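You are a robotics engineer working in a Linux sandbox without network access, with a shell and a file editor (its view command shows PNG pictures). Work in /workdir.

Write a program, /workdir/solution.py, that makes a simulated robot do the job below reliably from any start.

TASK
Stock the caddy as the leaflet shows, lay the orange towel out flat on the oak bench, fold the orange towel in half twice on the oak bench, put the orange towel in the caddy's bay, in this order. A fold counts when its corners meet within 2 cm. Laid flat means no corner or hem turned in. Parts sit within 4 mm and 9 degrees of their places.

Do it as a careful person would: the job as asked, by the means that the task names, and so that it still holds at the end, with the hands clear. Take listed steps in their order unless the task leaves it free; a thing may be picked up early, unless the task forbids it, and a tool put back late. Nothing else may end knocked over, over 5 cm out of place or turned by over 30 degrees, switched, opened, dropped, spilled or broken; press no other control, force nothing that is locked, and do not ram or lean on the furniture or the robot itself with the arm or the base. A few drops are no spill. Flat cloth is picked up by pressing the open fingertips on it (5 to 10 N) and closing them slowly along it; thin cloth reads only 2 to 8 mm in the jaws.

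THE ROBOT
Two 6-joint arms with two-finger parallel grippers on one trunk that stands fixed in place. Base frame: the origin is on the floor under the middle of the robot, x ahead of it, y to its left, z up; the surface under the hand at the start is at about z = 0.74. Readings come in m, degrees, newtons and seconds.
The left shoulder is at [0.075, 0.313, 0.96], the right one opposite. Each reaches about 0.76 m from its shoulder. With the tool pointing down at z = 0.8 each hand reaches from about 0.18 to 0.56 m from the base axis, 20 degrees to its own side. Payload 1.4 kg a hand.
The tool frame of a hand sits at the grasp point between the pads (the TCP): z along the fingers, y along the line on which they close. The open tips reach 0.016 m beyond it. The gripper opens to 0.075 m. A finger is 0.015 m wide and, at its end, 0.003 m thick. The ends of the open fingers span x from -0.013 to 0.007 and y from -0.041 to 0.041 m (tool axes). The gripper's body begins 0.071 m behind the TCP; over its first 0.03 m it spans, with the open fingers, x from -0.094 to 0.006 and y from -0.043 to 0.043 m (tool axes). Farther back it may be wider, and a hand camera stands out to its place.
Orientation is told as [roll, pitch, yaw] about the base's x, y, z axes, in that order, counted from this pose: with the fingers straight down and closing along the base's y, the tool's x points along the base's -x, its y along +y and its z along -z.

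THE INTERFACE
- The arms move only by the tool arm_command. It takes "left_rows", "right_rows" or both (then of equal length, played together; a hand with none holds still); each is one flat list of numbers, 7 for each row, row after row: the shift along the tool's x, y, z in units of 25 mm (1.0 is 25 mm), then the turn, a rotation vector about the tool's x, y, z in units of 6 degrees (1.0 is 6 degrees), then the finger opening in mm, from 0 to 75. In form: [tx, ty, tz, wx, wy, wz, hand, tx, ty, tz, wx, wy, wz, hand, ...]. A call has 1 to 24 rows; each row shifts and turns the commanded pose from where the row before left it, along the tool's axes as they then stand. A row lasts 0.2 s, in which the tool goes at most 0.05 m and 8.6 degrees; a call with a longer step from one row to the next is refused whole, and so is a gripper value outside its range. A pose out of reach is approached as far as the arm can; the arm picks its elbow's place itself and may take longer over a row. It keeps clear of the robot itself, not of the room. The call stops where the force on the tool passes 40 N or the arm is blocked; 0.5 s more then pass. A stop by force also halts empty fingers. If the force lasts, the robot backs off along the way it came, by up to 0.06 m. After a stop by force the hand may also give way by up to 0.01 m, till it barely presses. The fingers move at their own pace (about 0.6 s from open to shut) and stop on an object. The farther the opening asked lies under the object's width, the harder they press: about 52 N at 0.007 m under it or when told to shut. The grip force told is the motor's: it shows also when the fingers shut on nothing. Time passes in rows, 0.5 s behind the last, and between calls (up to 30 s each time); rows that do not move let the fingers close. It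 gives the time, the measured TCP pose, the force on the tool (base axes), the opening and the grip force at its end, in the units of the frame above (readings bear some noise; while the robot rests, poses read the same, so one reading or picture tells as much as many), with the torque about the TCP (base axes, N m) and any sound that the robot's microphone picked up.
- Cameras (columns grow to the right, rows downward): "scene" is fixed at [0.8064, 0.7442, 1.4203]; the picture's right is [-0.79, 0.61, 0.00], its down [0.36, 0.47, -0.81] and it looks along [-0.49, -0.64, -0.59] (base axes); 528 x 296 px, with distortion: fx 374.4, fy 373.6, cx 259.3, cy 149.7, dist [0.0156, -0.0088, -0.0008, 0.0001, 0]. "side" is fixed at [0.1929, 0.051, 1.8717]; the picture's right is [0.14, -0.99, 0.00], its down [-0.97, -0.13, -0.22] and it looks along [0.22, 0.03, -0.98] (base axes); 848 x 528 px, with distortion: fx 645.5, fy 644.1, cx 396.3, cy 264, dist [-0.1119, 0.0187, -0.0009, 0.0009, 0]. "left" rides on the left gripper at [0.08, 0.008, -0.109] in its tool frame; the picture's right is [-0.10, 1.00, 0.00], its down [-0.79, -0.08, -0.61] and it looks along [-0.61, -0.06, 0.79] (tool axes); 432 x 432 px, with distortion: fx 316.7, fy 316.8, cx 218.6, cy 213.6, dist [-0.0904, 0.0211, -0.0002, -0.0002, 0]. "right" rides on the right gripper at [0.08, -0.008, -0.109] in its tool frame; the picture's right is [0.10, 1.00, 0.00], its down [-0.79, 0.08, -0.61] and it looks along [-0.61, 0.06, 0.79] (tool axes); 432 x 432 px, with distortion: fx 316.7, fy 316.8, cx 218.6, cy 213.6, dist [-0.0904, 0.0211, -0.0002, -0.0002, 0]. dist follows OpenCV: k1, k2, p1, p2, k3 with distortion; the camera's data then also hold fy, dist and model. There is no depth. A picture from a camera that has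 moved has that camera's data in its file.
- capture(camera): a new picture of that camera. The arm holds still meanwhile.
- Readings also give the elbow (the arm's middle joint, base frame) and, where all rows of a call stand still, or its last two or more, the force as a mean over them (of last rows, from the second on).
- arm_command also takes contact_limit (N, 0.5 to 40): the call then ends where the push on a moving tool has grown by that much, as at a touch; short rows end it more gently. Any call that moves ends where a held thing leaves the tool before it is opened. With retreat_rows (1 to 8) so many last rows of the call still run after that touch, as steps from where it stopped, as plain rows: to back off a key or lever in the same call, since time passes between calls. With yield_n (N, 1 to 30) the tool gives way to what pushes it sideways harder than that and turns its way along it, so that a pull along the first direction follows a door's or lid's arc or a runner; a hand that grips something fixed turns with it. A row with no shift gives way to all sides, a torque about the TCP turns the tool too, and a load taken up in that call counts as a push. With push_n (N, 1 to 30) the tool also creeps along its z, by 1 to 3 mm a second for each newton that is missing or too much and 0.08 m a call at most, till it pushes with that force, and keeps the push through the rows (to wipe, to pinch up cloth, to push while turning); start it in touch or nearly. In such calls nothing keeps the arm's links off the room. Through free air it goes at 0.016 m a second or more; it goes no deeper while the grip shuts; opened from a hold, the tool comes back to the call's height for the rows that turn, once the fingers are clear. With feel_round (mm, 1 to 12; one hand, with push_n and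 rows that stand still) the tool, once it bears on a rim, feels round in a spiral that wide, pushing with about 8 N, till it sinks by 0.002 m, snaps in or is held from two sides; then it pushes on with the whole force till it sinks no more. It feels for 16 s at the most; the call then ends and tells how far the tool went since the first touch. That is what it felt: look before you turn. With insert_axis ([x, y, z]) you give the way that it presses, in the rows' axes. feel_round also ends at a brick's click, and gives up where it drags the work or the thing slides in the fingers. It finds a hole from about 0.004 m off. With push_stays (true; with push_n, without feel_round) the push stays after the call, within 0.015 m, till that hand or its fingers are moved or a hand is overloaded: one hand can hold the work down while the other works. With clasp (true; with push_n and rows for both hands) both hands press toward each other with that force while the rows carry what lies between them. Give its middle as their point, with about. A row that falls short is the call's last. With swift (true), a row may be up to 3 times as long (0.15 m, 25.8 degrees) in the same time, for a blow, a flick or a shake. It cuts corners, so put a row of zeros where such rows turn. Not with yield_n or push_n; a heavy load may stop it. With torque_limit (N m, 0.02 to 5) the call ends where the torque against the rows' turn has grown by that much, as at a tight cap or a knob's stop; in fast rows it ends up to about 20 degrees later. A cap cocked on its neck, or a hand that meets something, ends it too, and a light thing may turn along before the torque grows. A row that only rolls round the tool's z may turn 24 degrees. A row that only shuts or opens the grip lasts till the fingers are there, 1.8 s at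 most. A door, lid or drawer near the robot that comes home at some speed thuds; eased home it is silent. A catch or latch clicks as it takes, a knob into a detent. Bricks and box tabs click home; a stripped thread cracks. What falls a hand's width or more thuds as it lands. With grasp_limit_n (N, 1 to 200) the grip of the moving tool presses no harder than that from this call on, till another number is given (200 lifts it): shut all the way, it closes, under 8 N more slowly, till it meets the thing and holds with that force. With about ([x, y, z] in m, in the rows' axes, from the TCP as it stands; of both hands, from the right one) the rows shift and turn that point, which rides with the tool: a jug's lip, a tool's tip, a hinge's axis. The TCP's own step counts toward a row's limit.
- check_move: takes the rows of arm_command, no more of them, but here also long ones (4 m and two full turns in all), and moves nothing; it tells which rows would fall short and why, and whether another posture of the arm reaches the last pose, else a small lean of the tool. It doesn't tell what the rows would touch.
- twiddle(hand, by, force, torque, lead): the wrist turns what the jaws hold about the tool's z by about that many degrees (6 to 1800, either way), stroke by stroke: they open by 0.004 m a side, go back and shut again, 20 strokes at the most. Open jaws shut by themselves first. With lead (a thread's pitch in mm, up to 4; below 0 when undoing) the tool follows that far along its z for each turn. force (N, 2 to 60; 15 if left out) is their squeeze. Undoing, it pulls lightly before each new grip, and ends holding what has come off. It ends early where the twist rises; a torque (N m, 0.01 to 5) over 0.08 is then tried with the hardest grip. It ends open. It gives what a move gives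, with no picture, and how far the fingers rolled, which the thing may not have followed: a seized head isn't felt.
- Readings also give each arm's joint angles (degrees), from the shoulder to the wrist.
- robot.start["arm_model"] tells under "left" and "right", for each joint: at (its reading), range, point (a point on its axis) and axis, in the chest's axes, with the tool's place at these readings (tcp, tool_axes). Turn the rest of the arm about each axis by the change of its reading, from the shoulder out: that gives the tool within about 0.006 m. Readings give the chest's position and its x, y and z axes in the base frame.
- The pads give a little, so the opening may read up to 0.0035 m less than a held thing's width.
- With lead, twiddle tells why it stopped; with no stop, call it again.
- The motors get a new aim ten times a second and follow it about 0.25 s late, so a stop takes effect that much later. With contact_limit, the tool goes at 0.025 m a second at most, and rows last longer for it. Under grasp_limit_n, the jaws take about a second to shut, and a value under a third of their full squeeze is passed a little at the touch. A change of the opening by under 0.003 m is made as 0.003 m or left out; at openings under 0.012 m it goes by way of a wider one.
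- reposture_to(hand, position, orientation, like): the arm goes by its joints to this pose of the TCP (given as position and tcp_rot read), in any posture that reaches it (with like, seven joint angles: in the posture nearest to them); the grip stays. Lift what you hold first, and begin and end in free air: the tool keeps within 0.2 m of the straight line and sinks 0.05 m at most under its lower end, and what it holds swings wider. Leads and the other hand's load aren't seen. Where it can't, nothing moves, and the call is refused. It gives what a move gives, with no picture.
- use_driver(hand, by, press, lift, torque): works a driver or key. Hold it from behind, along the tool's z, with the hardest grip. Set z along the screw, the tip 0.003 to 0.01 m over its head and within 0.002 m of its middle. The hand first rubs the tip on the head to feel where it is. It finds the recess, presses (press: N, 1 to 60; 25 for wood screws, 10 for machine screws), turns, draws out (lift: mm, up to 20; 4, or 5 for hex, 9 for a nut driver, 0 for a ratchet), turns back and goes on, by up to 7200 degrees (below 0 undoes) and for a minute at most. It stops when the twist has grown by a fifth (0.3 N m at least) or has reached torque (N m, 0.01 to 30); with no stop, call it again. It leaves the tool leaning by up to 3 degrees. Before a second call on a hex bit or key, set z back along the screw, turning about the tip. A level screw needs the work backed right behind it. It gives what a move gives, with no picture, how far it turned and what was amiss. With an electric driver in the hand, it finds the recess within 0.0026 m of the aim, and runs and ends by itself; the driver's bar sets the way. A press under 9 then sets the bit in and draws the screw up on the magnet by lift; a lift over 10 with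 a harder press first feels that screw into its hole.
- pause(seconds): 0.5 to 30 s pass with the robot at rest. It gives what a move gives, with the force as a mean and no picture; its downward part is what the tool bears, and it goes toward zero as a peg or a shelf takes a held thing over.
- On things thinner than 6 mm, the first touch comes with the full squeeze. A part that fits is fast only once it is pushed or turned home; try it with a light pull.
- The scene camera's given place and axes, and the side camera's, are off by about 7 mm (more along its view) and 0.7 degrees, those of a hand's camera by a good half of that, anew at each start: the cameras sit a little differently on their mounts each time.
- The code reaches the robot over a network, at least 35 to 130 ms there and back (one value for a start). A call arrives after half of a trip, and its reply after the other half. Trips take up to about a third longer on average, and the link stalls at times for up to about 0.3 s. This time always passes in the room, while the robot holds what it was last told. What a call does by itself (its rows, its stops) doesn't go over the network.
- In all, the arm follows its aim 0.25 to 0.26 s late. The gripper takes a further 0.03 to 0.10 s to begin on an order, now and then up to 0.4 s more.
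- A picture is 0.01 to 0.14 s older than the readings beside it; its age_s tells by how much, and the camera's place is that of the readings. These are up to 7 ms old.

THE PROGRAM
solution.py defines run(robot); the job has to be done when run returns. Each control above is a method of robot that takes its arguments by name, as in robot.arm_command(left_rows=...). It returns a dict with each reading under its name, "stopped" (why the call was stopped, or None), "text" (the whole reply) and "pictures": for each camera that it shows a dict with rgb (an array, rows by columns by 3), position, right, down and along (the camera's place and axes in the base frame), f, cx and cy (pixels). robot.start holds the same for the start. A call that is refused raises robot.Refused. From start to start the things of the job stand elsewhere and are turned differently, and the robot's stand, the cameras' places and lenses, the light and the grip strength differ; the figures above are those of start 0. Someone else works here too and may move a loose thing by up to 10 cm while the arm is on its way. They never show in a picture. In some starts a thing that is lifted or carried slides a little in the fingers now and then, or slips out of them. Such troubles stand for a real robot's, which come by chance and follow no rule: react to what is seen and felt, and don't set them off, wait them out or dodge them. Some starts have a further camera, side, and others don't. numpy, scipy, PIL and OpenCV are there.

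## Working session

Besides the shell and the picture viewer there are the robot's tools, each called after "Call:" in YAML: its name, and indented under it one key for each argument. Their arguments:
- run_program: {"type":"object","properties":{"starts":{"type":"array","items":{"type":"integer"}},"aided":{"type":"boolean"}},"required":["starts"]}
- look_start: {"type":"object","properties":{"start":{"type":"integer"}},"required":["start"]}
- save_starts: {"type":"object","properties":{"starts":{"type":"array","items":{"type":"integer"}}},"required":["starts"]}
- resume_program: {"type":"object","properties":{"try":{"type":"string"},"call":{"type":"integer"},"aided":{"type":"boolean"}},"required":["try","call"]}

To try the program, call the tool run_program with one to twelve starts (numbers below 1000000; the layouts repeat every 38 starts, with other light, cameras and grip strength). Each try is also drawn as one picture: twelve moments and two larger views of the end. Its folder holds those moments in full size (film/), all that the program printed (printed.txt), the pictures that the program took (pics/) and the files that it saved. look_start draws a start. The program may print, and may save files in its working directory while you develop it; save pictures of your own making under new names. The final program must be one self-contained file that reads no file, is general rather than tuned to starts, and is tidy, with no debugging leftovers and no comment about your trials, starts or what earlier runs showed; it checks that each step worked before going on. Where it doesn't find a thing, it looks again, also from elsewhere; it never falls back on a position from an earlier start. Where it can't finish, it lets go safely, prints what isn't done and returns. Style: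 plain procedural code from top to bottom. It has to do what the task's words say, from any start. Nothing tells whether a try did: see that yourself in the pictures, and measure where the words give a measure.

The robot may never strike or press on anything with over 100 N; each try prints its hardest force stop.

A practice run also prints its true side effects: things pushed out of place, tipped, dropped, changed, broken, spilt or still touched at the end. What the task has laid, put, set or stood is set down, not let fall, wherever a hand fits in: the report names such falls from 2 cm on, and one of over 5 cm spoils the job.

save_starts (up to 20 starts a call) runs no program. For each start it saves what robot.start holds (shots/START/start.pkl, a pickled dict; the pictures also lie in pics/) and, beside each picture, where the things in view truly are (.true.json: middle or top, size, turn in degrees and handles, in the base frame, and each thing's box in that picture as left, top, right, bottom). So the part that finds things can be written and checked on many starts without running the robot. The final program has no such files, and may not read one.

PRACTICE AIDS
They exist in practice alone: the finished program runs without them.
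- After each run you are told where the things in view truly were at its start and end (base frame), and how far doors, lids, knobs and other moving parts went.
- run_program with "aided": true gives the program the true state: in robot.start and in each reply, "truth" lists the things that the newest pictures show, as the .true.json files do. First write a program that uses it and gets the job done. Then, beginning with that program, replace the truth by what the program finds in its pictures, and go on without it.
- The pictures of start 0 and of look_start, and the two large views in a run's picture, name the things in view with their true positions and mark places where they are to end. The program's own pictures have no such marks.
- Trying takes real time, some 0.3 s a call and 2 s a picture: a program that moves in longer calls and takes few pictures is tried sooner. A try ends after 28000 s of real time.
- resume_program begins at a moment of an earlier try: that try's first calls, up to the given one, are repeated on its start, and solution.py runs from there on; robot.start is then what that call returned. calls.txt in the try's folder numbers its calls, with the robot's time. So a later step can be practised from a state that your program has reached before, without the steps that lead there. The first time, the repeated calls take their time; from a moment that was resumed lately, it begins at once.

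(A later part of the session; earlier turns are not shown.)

```bash
cd /workdir; cat src/towel.py
```

```text
# ---------------------------------------------------------------- seeing the towel

SIDE = 0.31
FINE = 0.002
CLOTH_Z = BENCH_Z + 0.003


def cloth_map(views, middle, z=CLOTH_Z):
    """The towel as seen from above: its mask on a fine grid, how deep inside it each cell lies, and its outline, anticlockwise."""
    span = np.arange(-0.32, 0.32, FINE)
    origin = np.array([middle[0] + span[0], middle[1] + span[0], z])
    share, seen = share_of(views, "orange", np.stack(np.broadcast_arrays(middle[0] + span[:, None], middle[1] + span[None, :], z), -1))
    labels, count = ndimage.label(ndimage.binary_closing(ndimage.binary_opening(share > 0.5, iterations=2), iterations=2))
    if not count or np.bincount(labels.ravel())[1:].max() * FINE ** 2 < 0.004:
        return None
    mask = ndimage.binary_erosion(ndimage.binary_fill_holes(labels == 1 + np.argmax(np.bincount(labels.ravel())[1:])))
    cells = max(cv2.findContours(mask.T.astype(np.uint8), cv2.RETR_EXTERNAL, cv2.CHAIN_APPROX_NONE)[0], key=len)[::-1, 0]
    ring = ndimage.gaussian_filter1d(cells * FINE, 1.0, axis=0, mode="wrap")
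    run = np.concatenate([[0], np.cumsum(np.linalg.norm(np.roll(ring, -1, 0) - ring, axis=1))])
    outline = np.column_stack([np.interp(np.arange(0, run[-1], FINE), run[:-1], ring[:, k], period=run[-1]) for k in (0, 1)])
    return {"origin": origin, "mask": mask, "outline": origin + np.pad(outline, ((0, 0), (0, 1))), "area": mask.sum() * FINE ** 2,
            "depth": FINE * (ndimage.distance_transform_edt(mask) - ndimage.distance_transform_edt(~mask)).astype(np.float32),
            "middle": origin + np.append(np.argwhere(mask).mean(0) * FINE, 0), "unseen": int((ndimage.binary_dilation(mask, iterations=3) & ~mask & (seen == 0)).sum())}


def depth_in(cloth, points):
    """How far inside the towel's outline the points lie."""
    return sample(cloth["depth"] + 1, (np.asarray(points) - cloth["origin"])[..., 1::-1] / FINE) - 1


def corners_of(cloth, reach=0.026):
    """The sharp corners of the outline: place, angle, and the ways along the two edges."""
    outline, k = cloth["outline"], round(reach / FINE)
    after, before = np.roll(outline, -k, 0) - outline, np.roll(outline, k, 0) - outline
    angle = np.degrees(np.arctan2(np.cross(after, before)[:, 2], (after * before).sum(1))) % 360
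    sharpest = np.nonzero((angle == ndimage.minimum_filter1d(angle, 2 * k + 1, mode="wrap")) & (angle < 135))[0]
    return [{"at": outline[i] - 0.002 * unit(after[i] + before[i]), "angle": angle[i], "index": i} for i in sharpest]


def whole_hems(cloth):
    """The stretches of the outline that are straight, as long as a side and end in corners: pairs of ends, anticlockwise."""
    corners, hems = corners_of(cloth), []
    for a in corners:
        for b in corners:
            chord = b["at"] - a["at"]
            if abs(np.linalg.norm(chord) - SIDE) < 0.02 and max(a["angle"], b["angle"]) < 122:
                between = np.roll(cloth["outline"], -a["index"], 0)[:(b["index"] - a["index"]) % len(cloth["outline"])]
                if np.abs((between - a["at"]) @ cross(UP, unit(chord))).max() < 0.022:
                    hems.append((a["at"], b["at"]))
    return hems


def box_of(cloth):
    """The four corners, anticlockwise, of the straight sides that best fit the outline."""
    outline = cloth["outline"]
    box = np.pad(cv2.boxPoints(cv2.minAreaRect((outline[:, :2] * 1000).astype(np.float32))) / 1000.0, ((0, 0), (0, 1))) + outline[0, 2] * UP
    box = box[np.argsort([bearing(corner - box.mean(0)) for corner in box])]
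    normals, offsets = [], []
    for a, b in zip(box, np.roll(box, -1, 0)):
        along, inward = ((outline - a) @ np.column_stack([unit(b - a), cross(UP, unit(b - a))])).T
        own = (np.abs(along / np.linalg.norm(b - a) - 0.5) < 0.4) & (inward < 0.3 * np.linalg.norm(box - np.roll(box, 1, 0), axis=1).min())
        slope, start = np.polyfit(along[own], inward[own], 1) if own.sum() > 5 else (0.0, 0.0)
        normals.append(cross(UP, unit(b - a)) - slope * unit(b - a))
        offsets.append(normals[-1] @ a + start)
    return np.array([np.linalg.solve([normals[k - 1], normals[k], UP], [offsets[k - 1], offsets[k], outline[0, 2]]) for k in range(4)])


def is_flat(cloth):
    """Whether the towel shows as its whole square, with no corner or hem turned in."""
    box = box_of(cloth)
    sides = np.linalg.norm(box - np.roll(box, 1, 0), axis=1)
    log('flat?', np.round(box[:, :2], 3).tolist(), sides.round(3), depth_in(cloth, box).round(3), round(cloth['area'] / SIDE ** 2, 3))  #dev
    return cloth["area"] > 0.965 * SIDE ** 2 and np.abs(sides - SIDE).max() < 0.016 and depth_in(cloth, box).min() > -0.012


def see_towel(middle, z=CLOTH_Z):
    """Both hands look down on the towel in turn."""
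    views = []
    for hand in OTHER:
        park(OTHER[hand])
        state["grip"][hand] = 75.0
        for shift, tilt in ((-0.05, -15), (0.06, -5)):
            views.append(look_at(hand, middle + [shift, 0, 0], -0.6 * bearing(middle - ARM_BASE[hand]), tilt, 0.38))
    park("right")
    return cloth_map([view for view in views if view], middle, z)


# ---------------------------------------------------------------- handling cloth
# A hold is where a hand touches the cloth and how it is turned: x, y, z, yaw, tilt. The hand touches with its
# fingertips or, tilted back, with the whole sloping edges of its fingers, which pinch up a long ridge.

TIP, EDGE, EDGE_TILT = np.array([0.005, 0.0, 0.016]), np.array([-0.048, 0.0, -0.015]), -35.0
LOW_TILTS, HIGH_TILTS = range(-12, 43, 6), range(-11, 71, 9)
GOOD = 6.0


def touch_point(tilt):
    return TIP + min(max((-20 - tilt) / 8, 0), 1) * (EDGE - TIP)


def hold_pose(hold):
    R = tool_axes(hold[3], hold[4])
    return hold[:3] - R @ touch_point(hold[4]), R


def hold_now(hand):
    p, R = tool_now(hand)
    tilt = math.degrees(math.asin(-R[2, 0]))
    return np.array([*(p + R @ touch_point(tilt)), wrap(bearing(R[:, 1]) - 90), tilt])


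def above(hold, height):
    return hold + [0, 0, height, 0, 0]


def lead(stations, step=0.02, **options):
    """Leads the hands together through the stations, each of which gives a hold for every hand."""
    stations = [{hand: hold_now(hand) for hand in stations[0]}] + list(stations)
    paths = {hand: [] for hand in stations[0]}
    for a, b in zip(stations, stations[1:]):
        count = max(steps_between(hold_pose(a[hand]), hold_pose(b[hand]), step) for hand in paths)
        for hand in paths:
            paths[hand] += [read_joints(hand, *hold_pose(hold)) for hold in np.linspace(a[hand], b[hand], count + 1)[1:]]
    return command(paths, **options)


def ease(hand, hold, opening=0.05):
    """The merit of a hold: the degrees that the joints have left there, or 1 for each 3 mm of clearance."""
    reach = within_reach(hand, hold_pose(hold))
    return min(reach, clearance(hand, hold_pose(hold), opening, None, ("towel", "bench")) / 0.003 - 2, GOOD) if reach > -8 else reach


def best_of(candidates, merits):
    """The first of the candidates whose least merit is the highest, after that merit."""
    best = -math.inf, None
    for candidate in candidates:
        least = GOOD
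        for merit in merits(candidate):
            least = min(least, merit)
            if least <= best[0] + 0.1:
                break
        else:
            best = least, candidate
        if best[0] >= GOOD:
            break
    return best


def hold_options(hand, places, tilt, tilts, opening=0.05):
    """Holds at these places, rows of cost, point and yaw, with each tilt: their merits and the holds, the best first."""
    options = [(min(merit, 4 * merit) - cost - 0.04 * abs(hold[4] - tilt), hold) for cost, point, yaw in places
               for hold in (np.array([*point, yaw, t]) for t in tilts) for merit in [ease(hand, hold, opening)]]
    return sorted(options, key=lambda option: -option[0])[:45]


def best_station(options):
    """The holds, one from each hand's options, that suit best and keep the arms apart, after their merit."""
    if len(options) == 1:
        return next((choices[0][0], {hand: choices[0][1]}) for hand, choices in options.items())
    left, right = ([(merit, hold, arm_balls(hand, read_joints(hand, *hold_pose(hold)))) for merit, hold in options[hand]] for hand in OTHER)
    merit, a, b = max(((min(a[0], b[0]) + 0.5 * max(a[0], b[0]) + 1000 * min(apart(a[2], b[2]) - 0.012, 0), a[1], b[1]) for a in left for b in right), key=lambda choice: choice[0])
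    return merit / 1.5, {"left": a, "right": b}


def station(points, yaws, tilt):
    """The best holds at these points, near these yaws and this tilt."""
    tilts = LOW_TILTS if min(point[2] for point in points.values()) < 0.8 else HIGH_TILTS
    merit, holds = best_station({hand: hold_options(hand, [(0.1 * abs(twist), point, yaws[hand] + twist) for twist in (0, -12, 12, -28, 28, -48, 48)], tilt, tilts)
                                 for hand, point in points.items()})
    log('station', round(merit, 1), {h[0]: np.round(v, 3).tolist() for h, v in holds.items()})  #dev
    return holds


def pinch_places(cloth, corner, yaw, opening, margin, turns=range(-75, 76, 15)):
    """For yaws about this one, the place nearest to the corner that has both open fingertips on the cloth."""
    span = np.arange(-0.08, 0.081, 0.002)
    points, places = corner + np.stack(np.meshgrid(span, span, [0.0]), -1).reshape(-1, 3), []
    for turn in turns:
        tips = [points + s * (opening / 2 + 0.002) * heading(yaw + turn + 90) + a * heading(yaw + turn) for s in (-1, 1) for a in (-0.002, 0.004)]
        far = np.linalg.norm(points - corner, axis=1) + (np.min([depth_in(cloth, tip) for tip in tips], axis=0) < margin)
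        places.append((0.05 * abs(turn) + 150 * max(0.0, far.min() - 0.5 * opening - 1.5 * margin), points[np.argmin(far)], yaw + turn))
    return places


def bear_on(hand, hold, force):
    """Lowers the fingers in small steps till they rest, and bears on them."""
    for _ in range(8):
        gap = hold_now(hand)[2] - hold[2]
        if gap < 0.001 or (nudge(hand, min(gap, 0.004))[2] > -0.0008 and gap < 0.003):
            break
    for push in (2.0, force):
        for _ in range(4):
            if press(hand, touch_point(hold[4]), push)[2] > -0.0012:
                break
    log('pressed', hand, np.round((hold_now(hand) - hold) * [1000, 1000, 1000, 1, 1], 1), state['reply'][hand + '_contact_force'], extra())  #dev


def touch_down(hand, hold, opening, force):
    """Sets the open fingers on the cloth. False if the hand doesn't get there."""
    state["grip"][hand] = 1000 * opening
    travel(hand, hold_pose(above(hold, 0.03)), ("towel",))
    lead([{hand: above(hold, 0.012)}], 0.008)
    settle(hand, hold_pose(above(hold, 0.008))[0], 0.0015)
    if np.linalg.norm((hold_now(hand) - hold)[:3]) > 0.02:
        return False
    bear_on(hand, hold, force)
    return True


def close_on(holds, force, keep_still=np.zeros(3), down_to=0.0):
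    """Closes the fingers slowly along the cloth, but for those on the side keep_still. Gives the holds as they then are."""
    for _ in range(3):
        rows, count = {}, int(max(width_now(hand) - down_to for hand in holds) / 0.004) + 1
        for hand in holds:
            (p, R), width, closing = state["aim"][hand], width_now(hand), heading(holds[hand][3] + 90)
            shift = width / 2 * (closing @ keep_still) * closing
            state["aim"][hand], state["grip"][hand] = (p + shift, R), 1000 * down_to
            rows[hand] = [[*(shift @ R / count / 0.025), 0, 0, 0, 1000 * w] for w in np.linspace(width, down_to, count + 1)[1:]] + [STILL + [1000 * down_to]] * 2
        if not play(rows, grasp_limit_n=200):
            break
        for hand in holds:
            state["grip"][hand] = 1000 * width_now(hand)
            press(hand, touch_point(holds[hand][4]), force)
    for hand in holds: log('closed', hand, np.round((hold_now(hand) - holds[hand]) * [1000, 1000, 1000, 1, 1], 1), state['reply'][hand + '_contact_force'], width_now(hand), extra())  #dev
    return {hand: np.array([*hold_now(hand)[:2], hold[2], hold_now(hand)[3], hold[4]]) for hand, hold in holds.items()}


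def pinch(holds, opening, force=7, keep_still=np.zeros(3)):
    """Presses the open fingers on the cloth, closes them along it and lifts a little. Gives the holds as they then are."""
    if not all(touch_down(hand, hold, opening, force) for hand, hold in holds.items()):
        return None
    caught = close_on(holds, force, keep_still)
    lead([{hand: above(hold, 0.008) for hand, hold in caught.items()}], 0.004)
    return caught


def deep_pinch(hand, hold, force, rise=0.03):
    """Pinches up a ridge, draws it taller and grips it again lower down, so that the inner layers are held too."""
    if not touch_down(hand, hold, 0.075, force):
        return None
    hold = close_on({hand: hold}, force, down_to=0.012)[hand]
    snap('gathered', ('scene',))  #dev
    lead([{hand: above(hold, rise)}], 0.006)
    snap('drawn', ('scene',))  #dev
    set_grip([hand], 0.05)
    snap('loose', ('scene',))  #dev
    lead([{hand: above(hold, 0.006)}], 0.008)
    bear_on(hand, hold, 5)
    snap('again', ('scene',)); look(hand)  #dev
    hold = close_on({hand: hold}, 5)[hand]
    lead([{hand: above(hold, 0.008)}], 0.004)
    return hold


def let_go(hands, opening, keep_still=np.zeros(3)):
    """Opens the fingers just over the bench, so that the cloth between them spreads again, and lifts the hands."""
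    holds = {hand: hold_now(hand) for hand in hands}
    for part in (0.25, 0.5, 0.75, 1.0):
        for hand in holds:
            state["grip"][hand] = 1000 * opening * part
        lead([{hand: hold - [*(heading(hold[3] + 90) * (heading(hold[3] + 90) @ keep_still) * part * opening / 2), 0, 0] for hand, hold in holds.items()}], touching=True)
    lead([{hand: above(hold_now(hand), 0.05) for hand in holds}], 0.01)


# ---------------------------------------------------------------- folding
# The towel is pinched along the line where it is to fold and lifted till its halves hang side by side.
# Then it is led down a ramp, so that the hanging hems land first and the fold last.

RAMP = ((0.2, 0.168), (0.12, 0.095), (0.03, 0.02), (0.0, 0.008))


def room_at(middle, way, half, overhang=0.012):
    """The merit of a patch of the bench, so long along the way and so wide: 1 for each 3 mm to the nearest thing or the front edge."""
    points = middle + np.vstack([rim_points(half, 0), [[a * half[0], b * half[1], 0] for a in (-1, 1) for b in (-1, 1)]]) @ rot(UP * math.radians(bearing(way))).T
    return min(gaps(points, ("bench", "towel")).min(), points[:, 0].min() - state["front"] + overhang) / 0.003


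def spots_near(point, step=0.02):
    """Places on the bench, the nearest first."""
    spots = np.stack(np.meshgrid(np.arange(state["front"] + 0.08, 0.57, step / 2), np.arange(-0.2, 0.21, step), [CLOTH_Z]), -1).reshape(-1, 3)
    return spots[np.argsort(np.linalg.norm(spots - point, axis=1))]


def ramp_to(middle, way):
    return [middle + (SIDE / 4 - back) * way + height * UP for back, height in RAMP]


def long_holds(middle, yaw, turns=(0, 180)):
    return [np.array([*middle, wrap(yaw + turn), EDGE_TILT]) for turn in turns]


def tip_ease(hand, point, yaw):
    """The merit of the best fingertip hold at this point that is twisted but little from this yaw."""
    options = [(twist, tilt) for twist in (0, -15, 15, -28, 28) for tilt in (12, 30, 42, -5)]
    return best_of(options, lambda option: [ease(hand, np.array([*point, yaw + option[0], option[1]])) - 0.1 * abs(option[0])])[0]


def plan_strip(holds):
    """Where to lay the towel once folded, so that a hand can pinch it along its middle: that place, the way and the hands' turn."""
    ends = {hand: hold[:3] for hand, hold in holds.items()}
    across, span = bearing(ends["left"] - ends["right"]) - 90, np.linalg.norm(ends["left"] - ends["right"])

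    def merits(plan):
        middle, yaw = plan
        way, cost = heading(yaw), 0.04 * abs(yaw)
        yield GOOD - cost
        yield room_at(middle, way, (0.085, 0.165)) - cost
        yield max(ease(hand, long_holds(middle - 0.005 * way, yaw)[0], 0.06) for hand in OTHER) - cost
        yield room_at(middle - 0.05 * way, way, (0.08, 0.16), 0.1) + 2 - cost
        for point in ramp_to(middle, way)[::-3]:
            for hand, side in (("left", 1), ("right", -1)):
                yield tip_ease(hand, point + side * span / 2 * cross(UP, way), holds[hand][3] + yaw - across) + 2 - cost

    spots = spots_near((ends["left"] + ends["right"]) / 2)
    return best_of(((middle, yaw) for yaw in (0, -15, 15, -30, 30, -45, 45, -60, 60) for middle in spots), merits)


def plan_square(hand, hold):
    """Where this hand is to lay the towel twice folded, so that the right hand can pinch it along its middle: that place, the way and the yaw."""
    def merits(plan):
        middle, way, yaw = plan
        yield room_at(middle, way, (0.085, 0.085), 0.005)
        for point in ramp_to(middle, way)[::-1]:
            yield ease(hand, long_holds(point, yaw)[0], 0.06) + 2 * (point[2] > 0.8)
        yield room_at(middle - 0.05 * way, way, (0.08, 0.08), 0.1) + 2
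        yield max(ease("right", option, 0.075) for option in long_holds(middle, yaw, CARRY_TURNS))

    side, spots = np.sign(ARM_BASE[hand][1]), spots_near(hold[:3])
    return best_of(((middle, heading(side * (yaw + turn)), side * yaw) for yaw in (45, 60, 30, 75, 15, 0) for turn in (-90, 90) for middle in spots), merits)


CARRY_TURNS = (0, 90, 180, 270)


def plan_bay():
    caddy = state["things"]["caddy"]
    middle = np.array([*(caddy["at"] + caddy["axes"][:, :2] @ BAY_MIDDLE[:2])[:2], CADDY_FLOOR + 0.012])
    options = [hold for twist in (0, -5, 5, -10, 10) for hold in long_holds(middle, bearing(caddy["axes"][:, 0]) + twist, (0, 90, 180, 270))]
    return best_of(options, lambda hold: (min(within_reach("right", hold_pose(above(hold, up))) + 30 * up, clearance("right", hold_pose(hold), 0.075, None, ("towel", "bench", "caddy")) / 0.003 - 2) for up in (0, 0.08)))


def fold_once(cloth):
    """Both hands pinch the towel at the middles of its side hems and fold it between them."""
    box = box_of(cloth)
    middle, hems = box.mean(0), sorted((box + np.roll(box, 1, 0)) / 2, key=lambda point: point[1])
    ends = {"left": hems[-1], "right": hems[0]}
    ahead = cross(unit(ends["left"] - ends["right"]), UP)
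    holds = best_station({hand: hold_options(hand, [(0, end + 0.016 * unit(middle - end) - 0.01 * ahead, bearing(middle - end))], 10, LOW_TILTS) for hand, end in ends.items()})[1]
    holds = pinch(holds, 0.05)
    snap('1pinched')  #dev
    merit, (place, yaw) = plan_strip(holds)
    log('strip', merit, place, yaw)  #dev
    way, span = heading(yaw), np.linalg.norm((holds["left"] - holds["right"])[:3])
    yaws = {"left": yaw - 90, "right": yaw + 90}
    stations = [station({hand: hold[:3] + RAMP[0][1] * UP for hand, hold in holds.items()}, yaws, 10)]
    stations += [station({hand: point - span / 2 * heading(yaws[hand]) for hand in holds}, yaws, 10) for point in ramp_to(place, way)]
    lead(stations[:2], 0.015, touching=True)
    snap('1back')  #dev
    lead(stations[2:], 0.012, touching=True)
    snap('1down')  #dev
    let_go(holds, 0.05, -way)
    return place


def fold_again(cloth):
    """One hand pinches the strip along its middle and folds it there."""
    box = box_of(cloth)
    middle, edges = box.mean(0), sorted((box + np.roll(box, 1, 0)) / 2, key=lambda point: point[1])
    yaw = bearing(edges[-1] - edges[0]) - 90
    hold = long_holds(middle - 0.008 * heading(yaw), yaw)[0]
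    hand = max(OTHER, key=lambda hand: ease(hand, hold, 0.06))
    park(OTHER[hand])
    merit, (place, way, yaw) = plan_square(hand, hold)
    log('square', merit, place, way, yaw, ease(hand, hold))  #dev
    holds = {hand: deep_pinch(hand, hold, 13)}
    snap('2pinched'); look(hand)  #dev
    stations = [{hand: long_holds(point, yaw)[0]} for point in ramp_to(place, way)]
    lead([{hand: above(holds[hand], 0.025)}, stations[0]], 0.015, touching=True)
    snap('2back'); look(hand)  #dev
    lead(stations[1:], 0.012, touching=True)
    snap('2down'); look(hand)  #dev
    let_go([hand], 0.075, -way)
    return place
```

```bash
cd /workdir; cat src/move.py; cat src/dev.py; cat exp.py
```

```text
# ---------------------------------------------------------------- moving
# Rows are steps from the commanded pose, which is kept in state["aim"]. Friction holds each joint back by its
# lag, so the aim leads by that much along the way the joint last turned.

LAG = np.array([0.3, 0.8, 0.55, 0.4, 0.35, 0.35])
STIFFNESS = np.radians([80, 80, 80, 10, 10, 10])
BACKLASH = np.array([0.1, 0, 0, 0, 0, 0])
STILL = [0.0] * 6


def read_pose(hand):
    reply = state["reply"]
    return np.array(reply[hand + "_position"]), Rotation.from_euler("xyz", reply[hand + "_tcp_rot"], degrees=True).as_matrix() @ TOOL_DOWN


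def joints_now(hand):
    return joints_for(hand, *read_pose(hand)) + state["loose"][hand]


def tool_now(hand):
    return true_pose(hand, joints_now(hand))


def width_now(hand):
    return state["reply"][hand + "_grip_width"]


def play(rows, **options):
    """Plays rows, a list for each hand; tells why they were stopped, if they were."""
    for first in range(0, len(next(iter(rows.values()))), 24):
        flat = {hand + "_rows": [float(x) for row in part[first:first + 24] for x in row] for hand, part in rows.items()}
        before = {hand: joints_now(hand) for hand in rows}
        state["reply"] = state["robot"].arm_command(**flat, **options)
        for hand in rows:
            state["loose"][hand] = np.clip(before[hand] - joints_for(hand, *read_pose(hand)), -BACKLASH, BACKLASH)
        if state["reply"]["stopped"]:
            for hand in rows:
                state["aim"][hand] = read_pose(hand)
            return state["reply"]["stopped"]
    return None


def command(paths, touching=False, **options):
    """Leads each hand through its list of joint readings; the lists are equally long."""
    aims, runs = {}, {}
    for hand, path in paths.items():
        last, way, runs[hand] = joints_now(hand), state["way"][hand], np.zeros(6)
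        aims[hand] = [state["aim"][hand]]
        for q in path:
            moving = np.abs(q - last) > 0.06
            turned = np.where(moving, np.sign(q - last), way)
            runs[hand] = np.where(turned == way, runs[hand], 0) + np.abs(q - last) * moving
            way, last = turned, np.where(moving, q, last)
            aims[hand].append(pose_for(hand, q + LAG * way))
        state["way"][hand], state["aim"][hand] = way, aims[hand][-1]
    rows = {hand: [] for hand in paths}
    for k in range(len(path)):
        steps = {hand: (a[k + 1][0] - a[k][0], rotvec(a[k][1].T @ a[k + 1][1])) for hand, a in aims.items()}
        count = max(int(max(np.linalg.norm(shift) / 0.048, np.linalg.norm(turn) / 0.145)) + 1 for shift, turn in steps.values())
        for hand, (shift, turn) in steps.items():
            for part in range(count):
                axes = aims[hand][k][1] @ rot(turn * part / count)
                rows[hand].append([*(shift @ axes / count / 0.025), *(np.degrees(turn) / count / 6), state["grip"][hand]])
    for hand in paths:
        rows[hand].append(STILL + [state["grip"][hand]])
    stopped = play(rows, **options)
    for hand, path in paths.items():
        if not stopped and not touching:
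            state["loose"][hand] = np.where(runs[hand] > 0.6, -BACKLASH * state["way"][hand], state["loose"][hand])
            q, aimed = joints_now(hand), joints_for(hand, *state["aim"][hand])
            missed = np.linalg.norm(pose_for(hand, q)[0] - pose_for(hand, path[-1])[0]) > 0.02
            state["aim"][hand] = pose_for(hand, np.where((runs[hand] > 0.4) | missed, q + LAG * state["way"][hand], aimed))
        log('move', hand[0], len(rows[hand]), 't' * touching, np.round(tool_now(hand)[0], 4), np.round((tool_now(hand)[0] - true_pose(hand, path[-1])[0]) * 1000, 1), round(width_now(hand) * 1000, 1), stopped or '', extra())  #dev
    return stopped


def set_grip(hands, opening, **options):
    for hand in hands:
        state["grip"][hand] = opening * 1000.0
    return play({hand: [STILL + [opening * 1000.0]] for hand in hands}, **options)


def levers(hand, point):
    """How a point of the tool moves for each degree of each joint."""
    q = joints_now(hand)
    places = np.array([p + R @ point for p, R in (pose_for(hand, q + 0.1 * e) for e in np.eye(7, 6, -1))])
    return (places[1:] - places[0]).T / 0.1


def aim_at(hand, q, count=1):
    """Takes the aim to these joint readings in so many rows. Gives how far the tool went."""
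    before, start, rows = joints_now(hand), tool_now(hand)[0], []
    count = max(count, steps_between(state["aim"][hand], pose_for(hand, q), 0.03))
    for between in np.linspace(joints_for(hand, *state["aim"][hand]), q, count + 1)[1:]:
        (p, R), aim = state["aim"][hand], pose_for(hand, between)
        rows.append([*((aim[0] - p) @ R / 0.025), *(np.degrees(rotvec(R.T @ aim[1])) / 6), state["grip"][hand]])
        state["aim"][hand] = aim
    play({hand: rows + [STILL + [state["grip"][hand]]]})
    turned = joints_now(hand) - before
    state["way"][hand] = np.where(np.abs(turned) > 0.08, np.sign(turned), state["way"][hand])
    log('nudge', hand[0], np.round((tool_now(hand)[0] - start) * 1000, 1), np.round(state['reply'][hand + '_contact_force'], 1), state['reply']['stopped'] or '')  #dev
    return tool_now(hand)[0] - start


def nudge(hand, down, aside=(0, 0, 0)):
    """Lowers the aim by a small step and shifts it with the least turn of the joints. Gives how far the tool went."""
    p, R = state["aim"][hand]
    point = state["held"][hand]["at"] if state["held"][hand] else np.zeros(3)
    return aim_at(hand, joints_for(hand, p - down * UP, R) + np.linalg.pinv(levers(hand, point)) @ aside)


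def press(hand, point, force):
    """Bears straight down with this force on what the tool's point touches. Gives how far the tool went."""
    turns = -force * np.degrees(levers(hand, point)[2]) / STIFFNESS
    return aim_at(hand, joints_now(hand) + turns + np.clip(turns, -LAG, LAG), 2)


def poses_between(a, b, count):
    turn = rotvec(a[1].T @ b[1])
    return [(a[0] + (b[0] - a[0]) * k / count, a[1] @ rot(turn * k / count)) for k in range(1, count + 1)]


def steps_between(a, b, step):
    return int(max(np.linalg.norm(b[0] - a[0]) / step, np.linalg.norm(rotvec(a[1].T @ b[1])) / 0.12)) + 1


def straight(hand, a, b, step):
    return [read_joints(hand, *pose) for pose in poses_between(a, b, steps_between(a, b, step))]


def by_joints(hand, a, b, step):
    count = int(max(np.abs(b - a).max() / 6.5, np.linalg.norm(pose_for(hand, a)[0] - pose_for(hand, b)[0]) / step)) + 1
    return [a + (b - a) * k / count for k in range(1, count + 1)]


def slide(hand, goal, step=0.02, **options):
    """Moves the tool in a straight line."""
    return command({hand: straight(hand, tool_now(hand), goal, step)}, **options)


def settle(hand, place, within):
    """Corrects the tool's place till it is within so much of the one wanted."""
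    for _ in range(6):
        off = place - tool_now(hand)[0]
        if np.linalg.norm(off * [1, 1, 0.6]) < within:
            break
        nudge(hand, 0.0, np.clip(off, -0.004, 0.004))


def look(hand):
    picture = state["robot"].capture(camera=hand)
    view = hand_view(hand, picture["pictures"][hand], width_now(hand))
    view["joints"] = view["joints"] + state["loose"][hand]
    place_view(view)
    keep(view, picture)  #dev
    return view


# ---------------------------------------------------------------- keeping clear

ENVELOPES = {"yellow": [(0.078, 0.012), (0.108, 0.0165)], "white": [(0.086, 0.016)], "red": [(0.074, 0.025), (0.086, 0.017), (0.128, 0.005)],
             "blue": [(0.09, 0.018), (0.128, 0.0105)], "pink": [(0.108, 0.011)], "purple": [(0.055, 0.0135), (0.084, 0.0085)], "green": [(0.056, 0.026)]}
HAND_BALLS = np.array([[-0.044, 0, -0.125, 0.04], [0.088, 0, -0.118, 0.026], [-0.005, 0, -0.003, 0.02]]
                      + [[x, side * y, z, r] for side in (-1, 1) for x, y, z, r in ((-0.045, 0.075, -0.07, 0.03), (-0.06, 0.02, -0.04, 0.022))])
WALL_Y = -0.6


@functools.lru_cache(None)
def gripper_balls(millimetres):
    """The gripper as balls in tool axes, rows of place and radius: first the two blades, then the rest."""
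    half, blades = millimetres / 2000.0, []
    for back in np.linspace(0, 0.058, 7):
        low, high = max(-0.09, -0.009 - 1.45 * back), 0.007 - 0.09 * back
        for s in np.linspace(-1, 1, 2 + int((high - low) / 0.016)):
            thick = 0.003 + back * (0.12 + 0.26 * (1 - s * s))
            blades += [[(low + high + s * (high - low)) / 2, side * y, 0.016 - back, 0.0] for side in (-1, 1) for y in (half, half + thick)]
    outer = max(0.046, half + 0.024)
    rest = [[x, y, z, 0.004] for x in (-0.09, -0.067, -0.044, -0.021, 0.002) for y in np.linspace(-outer, outer, 9) for z in (-0.066, -0.097)]
    rest += [[x, y, -0.048, 0.004] for x in (-0.07, -0.044, -0.018) for y in (-outer, -half - 0.014, half + 0.014, outer)]
    rest += [[-0.044, 0, z, 0.042] for z in (-0.125, -0.16, -0.19)] + [[x, 0, -0.128, 0.009] for x in (0.0, 0.015, 0.03, 0.045, 0.06)]
    return np.array(blades), np.array(rest + [[0.088, 0, -0.118, 0.03]])


def supply_balls(thing):
    angle = np.linspace(0, 2 * math.pi, 8, endpoint=False)
    heights = np.linspace(0, HEIGHTS[thing["name"]], 6)
    radii = [next(r for top, r in ENVELOPES[thing["name"]] if top >= h - 1e-6) for h in heights]
    own = np.array([[r * math.cos(a), r * math.sin(a), h] for h, r in zip(heights, radii) for a in angle])
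    return np.column_stack([thing["at"] + own @ thing["axes"].T, np.zeros(len(own))])


def outside(a, b):
    """Distance from a body, given the distances beyond two of its faces that meet squarely."""
    return np.hypot(np.maximum(a, 0), np.maximum(b, 0)) + np.minimum(np.maximum(a, b), 0)


def gap_to_supply(thing, points):
    own = (points - thing["at"]) @ thing["axes"]
    out = np.hypot(own[:, 0], own[:, 1])
    return np.min([outside(out - r, np.maximum(own[:, 2] - top, -own[:, 2])) for top, r in ENVELOPES[thing["name"]]], axis=0)


def gap_to_box(thing, half, top, points):
    own = np.abs((points - thing["at"]) @ thing["axes"])
    return outside(outside(own[:, 0] - half[0], own[:, 1] - half[1]), points[:, 2] - top)


def gaps(points, without=()):
    """Distance of each point from all that stands about, but for what is named in without."""
    found = [points[:, 1] - WALL_Y, outside(points[:, 0] - 0.14, points[:, 2] - 0.93)]
    if "bench" not in without:
        found.append(points[:, 2] - BENCH_Z)
    for name, thing in state["things"].items():
        if name in without:
            continue
        if name in PROFILES:
            found.append(gap_to_supply(thing, points))
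        elif name == "leaflet":
            x, y, z = ((points - thing["at"]) @ thing["axes"]).T
            face = np.max([z * math.cos(LEAFLET_SLOPE) - x * math.sin(LEAFLET_SLOPE), z - LEAFLET_TOP, x - 0.22], axis=0)
            found.append(outside(face, np.abs(y) - LEAFLET_HALF) - 0.006)
        else:
            half, top = {"caddy": (CADDY_HALF, CADDY_TOP), "tray": (TRAY_HALF, TRAY_TOP)}.get(name) or (thing["half"], thing["top"])
            found.append(gap_to_box(thing, half, top, points))
    return np.min(found, axis=0)


def arm_parts(hand, pose, q):
    """The elbow, the wrist, and the way of the link beyond the wrist."""
    out = heading(q[0])
    upper, link = (math.sin(a) * out + math.cos(a) * UP for a in np.radians([q[1], q[1] + q[2] + q[3]]))
    return ARM_BASE[hand] + SHOULDER_OUT * out + UPPER_ARM * upper, pose[0] - pose[1] @ WRIST_TO_TCP - WRIST_LINK * link, link


def arm_balls(hand, q):
    """The forearm, the wrist's motors and the gripper as a few balls, rows of place and radius."""
    p, R = pose_for(hand, q)
    elbow, wrist, link = arm_parts(hand, (p, R), q)
    hinge = cross(link, heading(q[0] + 90))
    arm = [[*(elbow + part * (wrist - elbow)), 0.035] for part in (0, 0.25, 0.5, 0.75)]
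    arm += [[*(wrist + along * link + out * hinge), r] for along, out, r in ((0, 0, 0.055), (0.037, 0.06, 0.035), (0.074, 0.006, 0.036), (0.074, 0.066, 0.038))]
    return np.vstack([arm, np.column_stack([p + HAND_BALLS[:, :3] @ R.T, HAND_BALLS[:, 3]])])


def apart(a, b):
    """The distance between two sets of balls."""
    return float((np.linalg.norm(a[:, None, :3] - b[:, :3], axis=2) - a[:, None, 3] - b[:, 3]).min())


def clearance(hand, pose, opening, held=None, without=(), q=None):
    """The least distance of the hand, its forearm and what it holds from anything else."""
    p, R = pose
    balls = np.vstack(gripper_balls(round(opening * 1000)) + ((supply_balls(held),) if held else ()))
    elbow, wrist, _ = arm_parts(hand, pose, joints_for(hand, p, R) if q is None else q)
    points = np.vstack([p + balls[:, :3] @ R.T, wrist + np.linspace(0, 0.8, 5)[:, None] * (elbow - wrist)])
    camera = points[len(balls) - (len(supply_balls(held)) if held else 0) - 1]
    own_arm = np.linalg.norm((camera - ARM_BASE[hand])[:2]) - 0.085
    return min(float((gaps(points, without) - np.append(balls[:, 3], [0.045] * 5)).min()), own_arm)


def within_reach(hand, pose):
    return min(joint_margin(read_joints(hand, *pose)), joints_for(hand, *pose)[2] - JOINT_LOW[2] + 6)


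def raised(hand, pose, z):
    """The pose at height z or above, drawn toward the arm as far as its reach needs."""
    p = np.array([pose[0][0], pose[0][1], max(z, pose[0][2])])
    for _ in range(12):
        if z <= pose[0][2] or within_reach(hand, (p, pose[1])) > 0:
            break
        p = p + 0.015 * unit((ARM_BASE[hand] - p) * [1, 1, 0])
    return p, pose[1]


def travel(hand, goal, without=()):
    """Takes the hand to the goal by the lowest way that keeps clear of everything."""
    start, held = tool_now(hand), state["held"][hand]
    opening, step = max(width_now(hand), state["grip"][hand] / 1000.0), 0.028 if held else 0.04
    ends = [(pose[0], clearance(hand, pose, opening, held, without)) for pose in (start, goal)]
    best, other = None, arm_balls(OTHER[hand], joints_now(OTHER[hand]))
    for lift in np.arange(0, 0.25, 0.03):
        z = min(start[0][2], goal[0][2]) + lift
        up, over = raised(hand, start, z), raised(hand, goal, z)
        first, second = read_joints(hand, *up), read_joints(hand, *over)
        path = straight(hand, start, up, 0.02) + [first] if z > start[0][2] + 0.005 else []
        path += by_joints(hand, first, second, step)
        path += [second] + straight(hand, over, goal, 0.02) if z > goal[0][2] + 0.005 else [read_joints(hand, *goal)]
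        spare = 1.0
        for q in by_halves(path):
            pose = true_pose(hand, q)
            need = min([0.025] + [gap + 0.25 * np.linalg.norm(pose[0] - p) for p, gap in ends]) - 0.003
            spare = min(spare, clearance(hand, pose, opening, held, without, q) - need, (joint_margin(q) + 3) / 500, apart(arm_balls(hand, q), other) - 0.008)
        if best is None or spare > best[0]:
            best = spare, path
        if spare >= 0:
            break
    log('travel', hand[0], round(lift, 2), round(best[0], 3), np.round([e[1] for e in ends], 3))  #dev
    return command({hand: best[1]})


def by_halves(path):
    return path + [(a + b) / 2 for a, b in zip(path, path[1:])]


def park(hand):
    side = np.sign(ARM_BASE[hand][1])
    if side * tool_now(hand)[0][1] < 0.36 or tool_now(hand)[0][2] < 0.93:
        travel(hand, (np.array([0.29, side * 0.39, 0.97]), tool_axes(side * 15, 0)))


def lookout(hand, target, turn, tilt, distance):
    """A clear pose from which the hand's camera sees the target, near the wanted turn from the arm's way, tilt and distance."""
    place, _ = mount_of(hand)
    yaw, best = bearing(target - ARM_BASE[hand]), None
    options = [(abs(more) + 0.7 * abs(lean) + 200 * farther + 40 * (1 - part), more, lean, farther, part) for more in (0, 10, 20, 30, 40)
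               for lean in (0, -12, 12) for farther in (0, 0.04, 0.09, 0.15) for part in (1.0, 0.5)]
    for _, more, lean, farther, part in sorted(options):
        R = tool_axes(yaw + part * turn, tilt + more, lean)
        pose = target - R @ (place + (distance + farther) * unit([-0.38, -0.04 * np.sign(place[1]), 0.92])), R
        if within_reach(hand, pose) > 2 and clearance(hand, pose, state["grip"][hand] / 1000.0, state["held"][hand]) > state["berth"]:
            best = pose
            break
    return best


def look_at(hand, target, turn=0, tilt=0, distance=0.28):
    pose = lookout(hand, np.asarray(target, float), turn, tilt, distance)
    if pose is None:
        return None
    travel(hand, pose)
    return look(hand)


import pickle, time, traceback
LOG = []
NM = dict(blue='blue screen spray', red='red air blower', white='white swab tube', yellow='yellow key brush', green='green gel tub', purple='purple lube bottle', pink='pink keycap puller', caddy='grey cleaning caddy', towel='orange towel', tray='beige supplies tray')
TRUTH = {}
np.set_printoptions(suppress=True, legacy='1.25', linewidth=300)
def log(*a):
    with open('log.txt', 'a') as f: print('%d' % state.get('reply', {}).get('time', 0), '#%d' % len(LOG), *a, file=f)
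def extra():
    return ' | '.join(l[:260] for l in state['reply']['text'].split('\n') if not l.startswith(('left_', 'right_', 'time', 'chest', 'left joint', 'right joint', 'stopped')) and l.strip() and 'truth' not in l[:20])
def keep(view, reply):
    for t in reply.get('truth') or []:
        o = TRUTH.get(t['name'])
        if o and 'centre' in t and 'centre' in o and np.linalg.norm(np.subtract(t['centre'], o['centre'])) > 0.008 and t['name'] != NM.get(state.get('busy')):
            log('MOVED', t['name'], o['centre'], t['centre'], t.get('tilt'))
        TRUTH[t['name']] = t
    LOG.append(dict({k: view[k] for k in ('K', 'dist', 't', 'R', 'hand', 'joints', 'opening', 'tool')}, png=cv2.imencode('.png', view['rgb'])[1], truth=reply.get('truth'),
                    held=state['held'][view['hand']], things={n: {k: v for k, v in t.items()} for n, t in state['things'].items()}, unknowns=dict(state['unknowns'])))
def truth_of(t):
    T = TRUTH.get(NM[t['name']])
    o = 'm%.2f n%d ' % (t['match'], len(t['edges'][0])) if 'match' in t else ''
    if not T: return o + str(np.round(t['at'], 3))
    c = t['at'] + (t['axes'][:, 2] * HEIGHTS[t['name']] / 2 if t['name'] in HEIGHTS else -0.014 * UP)
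    return o + 'err' + str(np.round((c - T['centre']) * 1000, 1)) + ' tilt %s' % T.get('tilt')
def true_miss(name):
    T, C = TRUTH.get(NM[name]), TRUTH.get(NM['caddy'])
    if not T or not C: return ''
    h = np.array(C['centre']) + rot(UP * np.radians(C['yaw'])) @ [RINGS[name][0], RINGS[name][1], 0.014 + HEIGHTS[name] / 2]
    return 'miss' + str(np.round((T['centre'] - h) * 1000, 1)) + ' tilt %s' % T.get('tilt')
def save():
    pickle.dump(dict(log=LOG, snaps=SNAPS, cloths=CLOTHS, state={k: v for k, v in state.items() if k not in ('robot', 'reply')}), open('log.pkl', 'wb'))
def mark(name):
    state['reply'] = state['robot'].arm_command(left_rows=STILL + [state['grip']['left']])
    log('MARK', name, state['reply']['time'])
    pickle.dump({k: v for k, v in state.items() if k not in ('robot',)} | dict(reply={k: v for k, v in state['reply'].items() if k != 'pictures'}), open(name + '.pkl', 'wb'))
LAYOUTS = {0: [0.407, -0.29], 1: [0.46, -0.345], 2: [0.507, -0.415], 3: [0.332, -0.326], 4: [0.535, -0.339], 5: [0.473, -0.293], 6: [0.451, -0.374], 7: [0.446, -0.377], 8: [0.414, -0.446], 9: [0.554, -0.425], 10: [0.499, -0.39], 11: [0.321, -0.293], 12: [0.472, -0.315], 13: [0.524, -0.368], 14: [0.444, -0.334], 15: [0.419, -0.312], 16: [0.461, -0.405], 17: [0.462, -0.335], 18: [0.511, -0.36], 19: [0.46, -0.437], 20: [0.478, -0.295], 21: [0.419, -0.318], 22: [0.439, -0.261], 23: [0.428, -0.438], 24: [0.416, -0.301], 25: [0.391, -0.383], 26: [0.465, -0.442], 27: [0.451, -0.306], 28: [0.369, -0.373], 29: [0.449, -0.355], 30: [0.365, -0.455], 31: [0.466, -0.382], 32: [0.475, -0.305], 33: [0.497, -0.355], 34: [0.469, -0.28], 35: [0.455, -0.198], 36: [0.455, -0.452], 37: [0.543, -0.425]}
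def layout():
    c = state['things']['caddy']['at'][:2]
    return min(LAYOUTS, key=lambda i: np.linalg.norm(c - LAYOUTS[i]))
def snap(tag, cams=('side', 'scene')):
    for c in cams:
        r = state['robot'].capture(camera=c)
        for t in r.get('truth') or []: TRUTH[t['name']] = t
        SNAPS.append((tag, c, cv2.imencode('.png', r['pictures'][c]['rgb'])[1]))
    T = TRUTH.get(NM['towel'])
    if T: log('TOWEL', tag, (np.array(T['own_corners']) * 1000).round().astype(int).tolist(), T['lies_open'], T['top_z'], {k: v for k, v in T.items() if k not in ('name', 'centre', 'corners', 'own_corners', 'lies_open', 'top_z', 'box')} or '')
SNAPS = []; CLOTHS = []
job = run
def run(robot):
    t0 = time.time()
    try:
        job(robot)
    except Exception:
        log(traceback.format_exc()); print('CRASH')
    log('END real', round(time.time() - t0), 'cpu', round(time.process_time()))
    save()


def run(robot):
    restore(robot)
    for n in SUPPLIES: state['things'][n]['at'] = state['things'][n]['at']
    for hand, y, yaw in (('right', -0.10, 90), ('left', 0.17, -90)):
        for x in (0.40, 0.43):
            travel(hand, hold_pose(np.array([x, y, 0.81, yaw, 42.0]))); look(hand)
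        park(hand)
    hold = np.array([0.364, 0.0375, 0.747, 0, -35.0])
    travel('right', hold_pose(np.array([0.5, -0.09, 0.80, 110, 35.0]))); look('right')
    touch_down('left', hold, 0.06, 13); look('right')
    close_on({'left': hold}, 13, down_to=0.04); look('right'); snap('a', ('scene',))
    hold = close_on({'left': hold}, 13)['left']; look('right'); look('left'); snap('b', ('scene',))
    lead([{'left': above(hold, 0.02)}], 0.004); look('right'); look('left'); snap('c', ('scene',))
```

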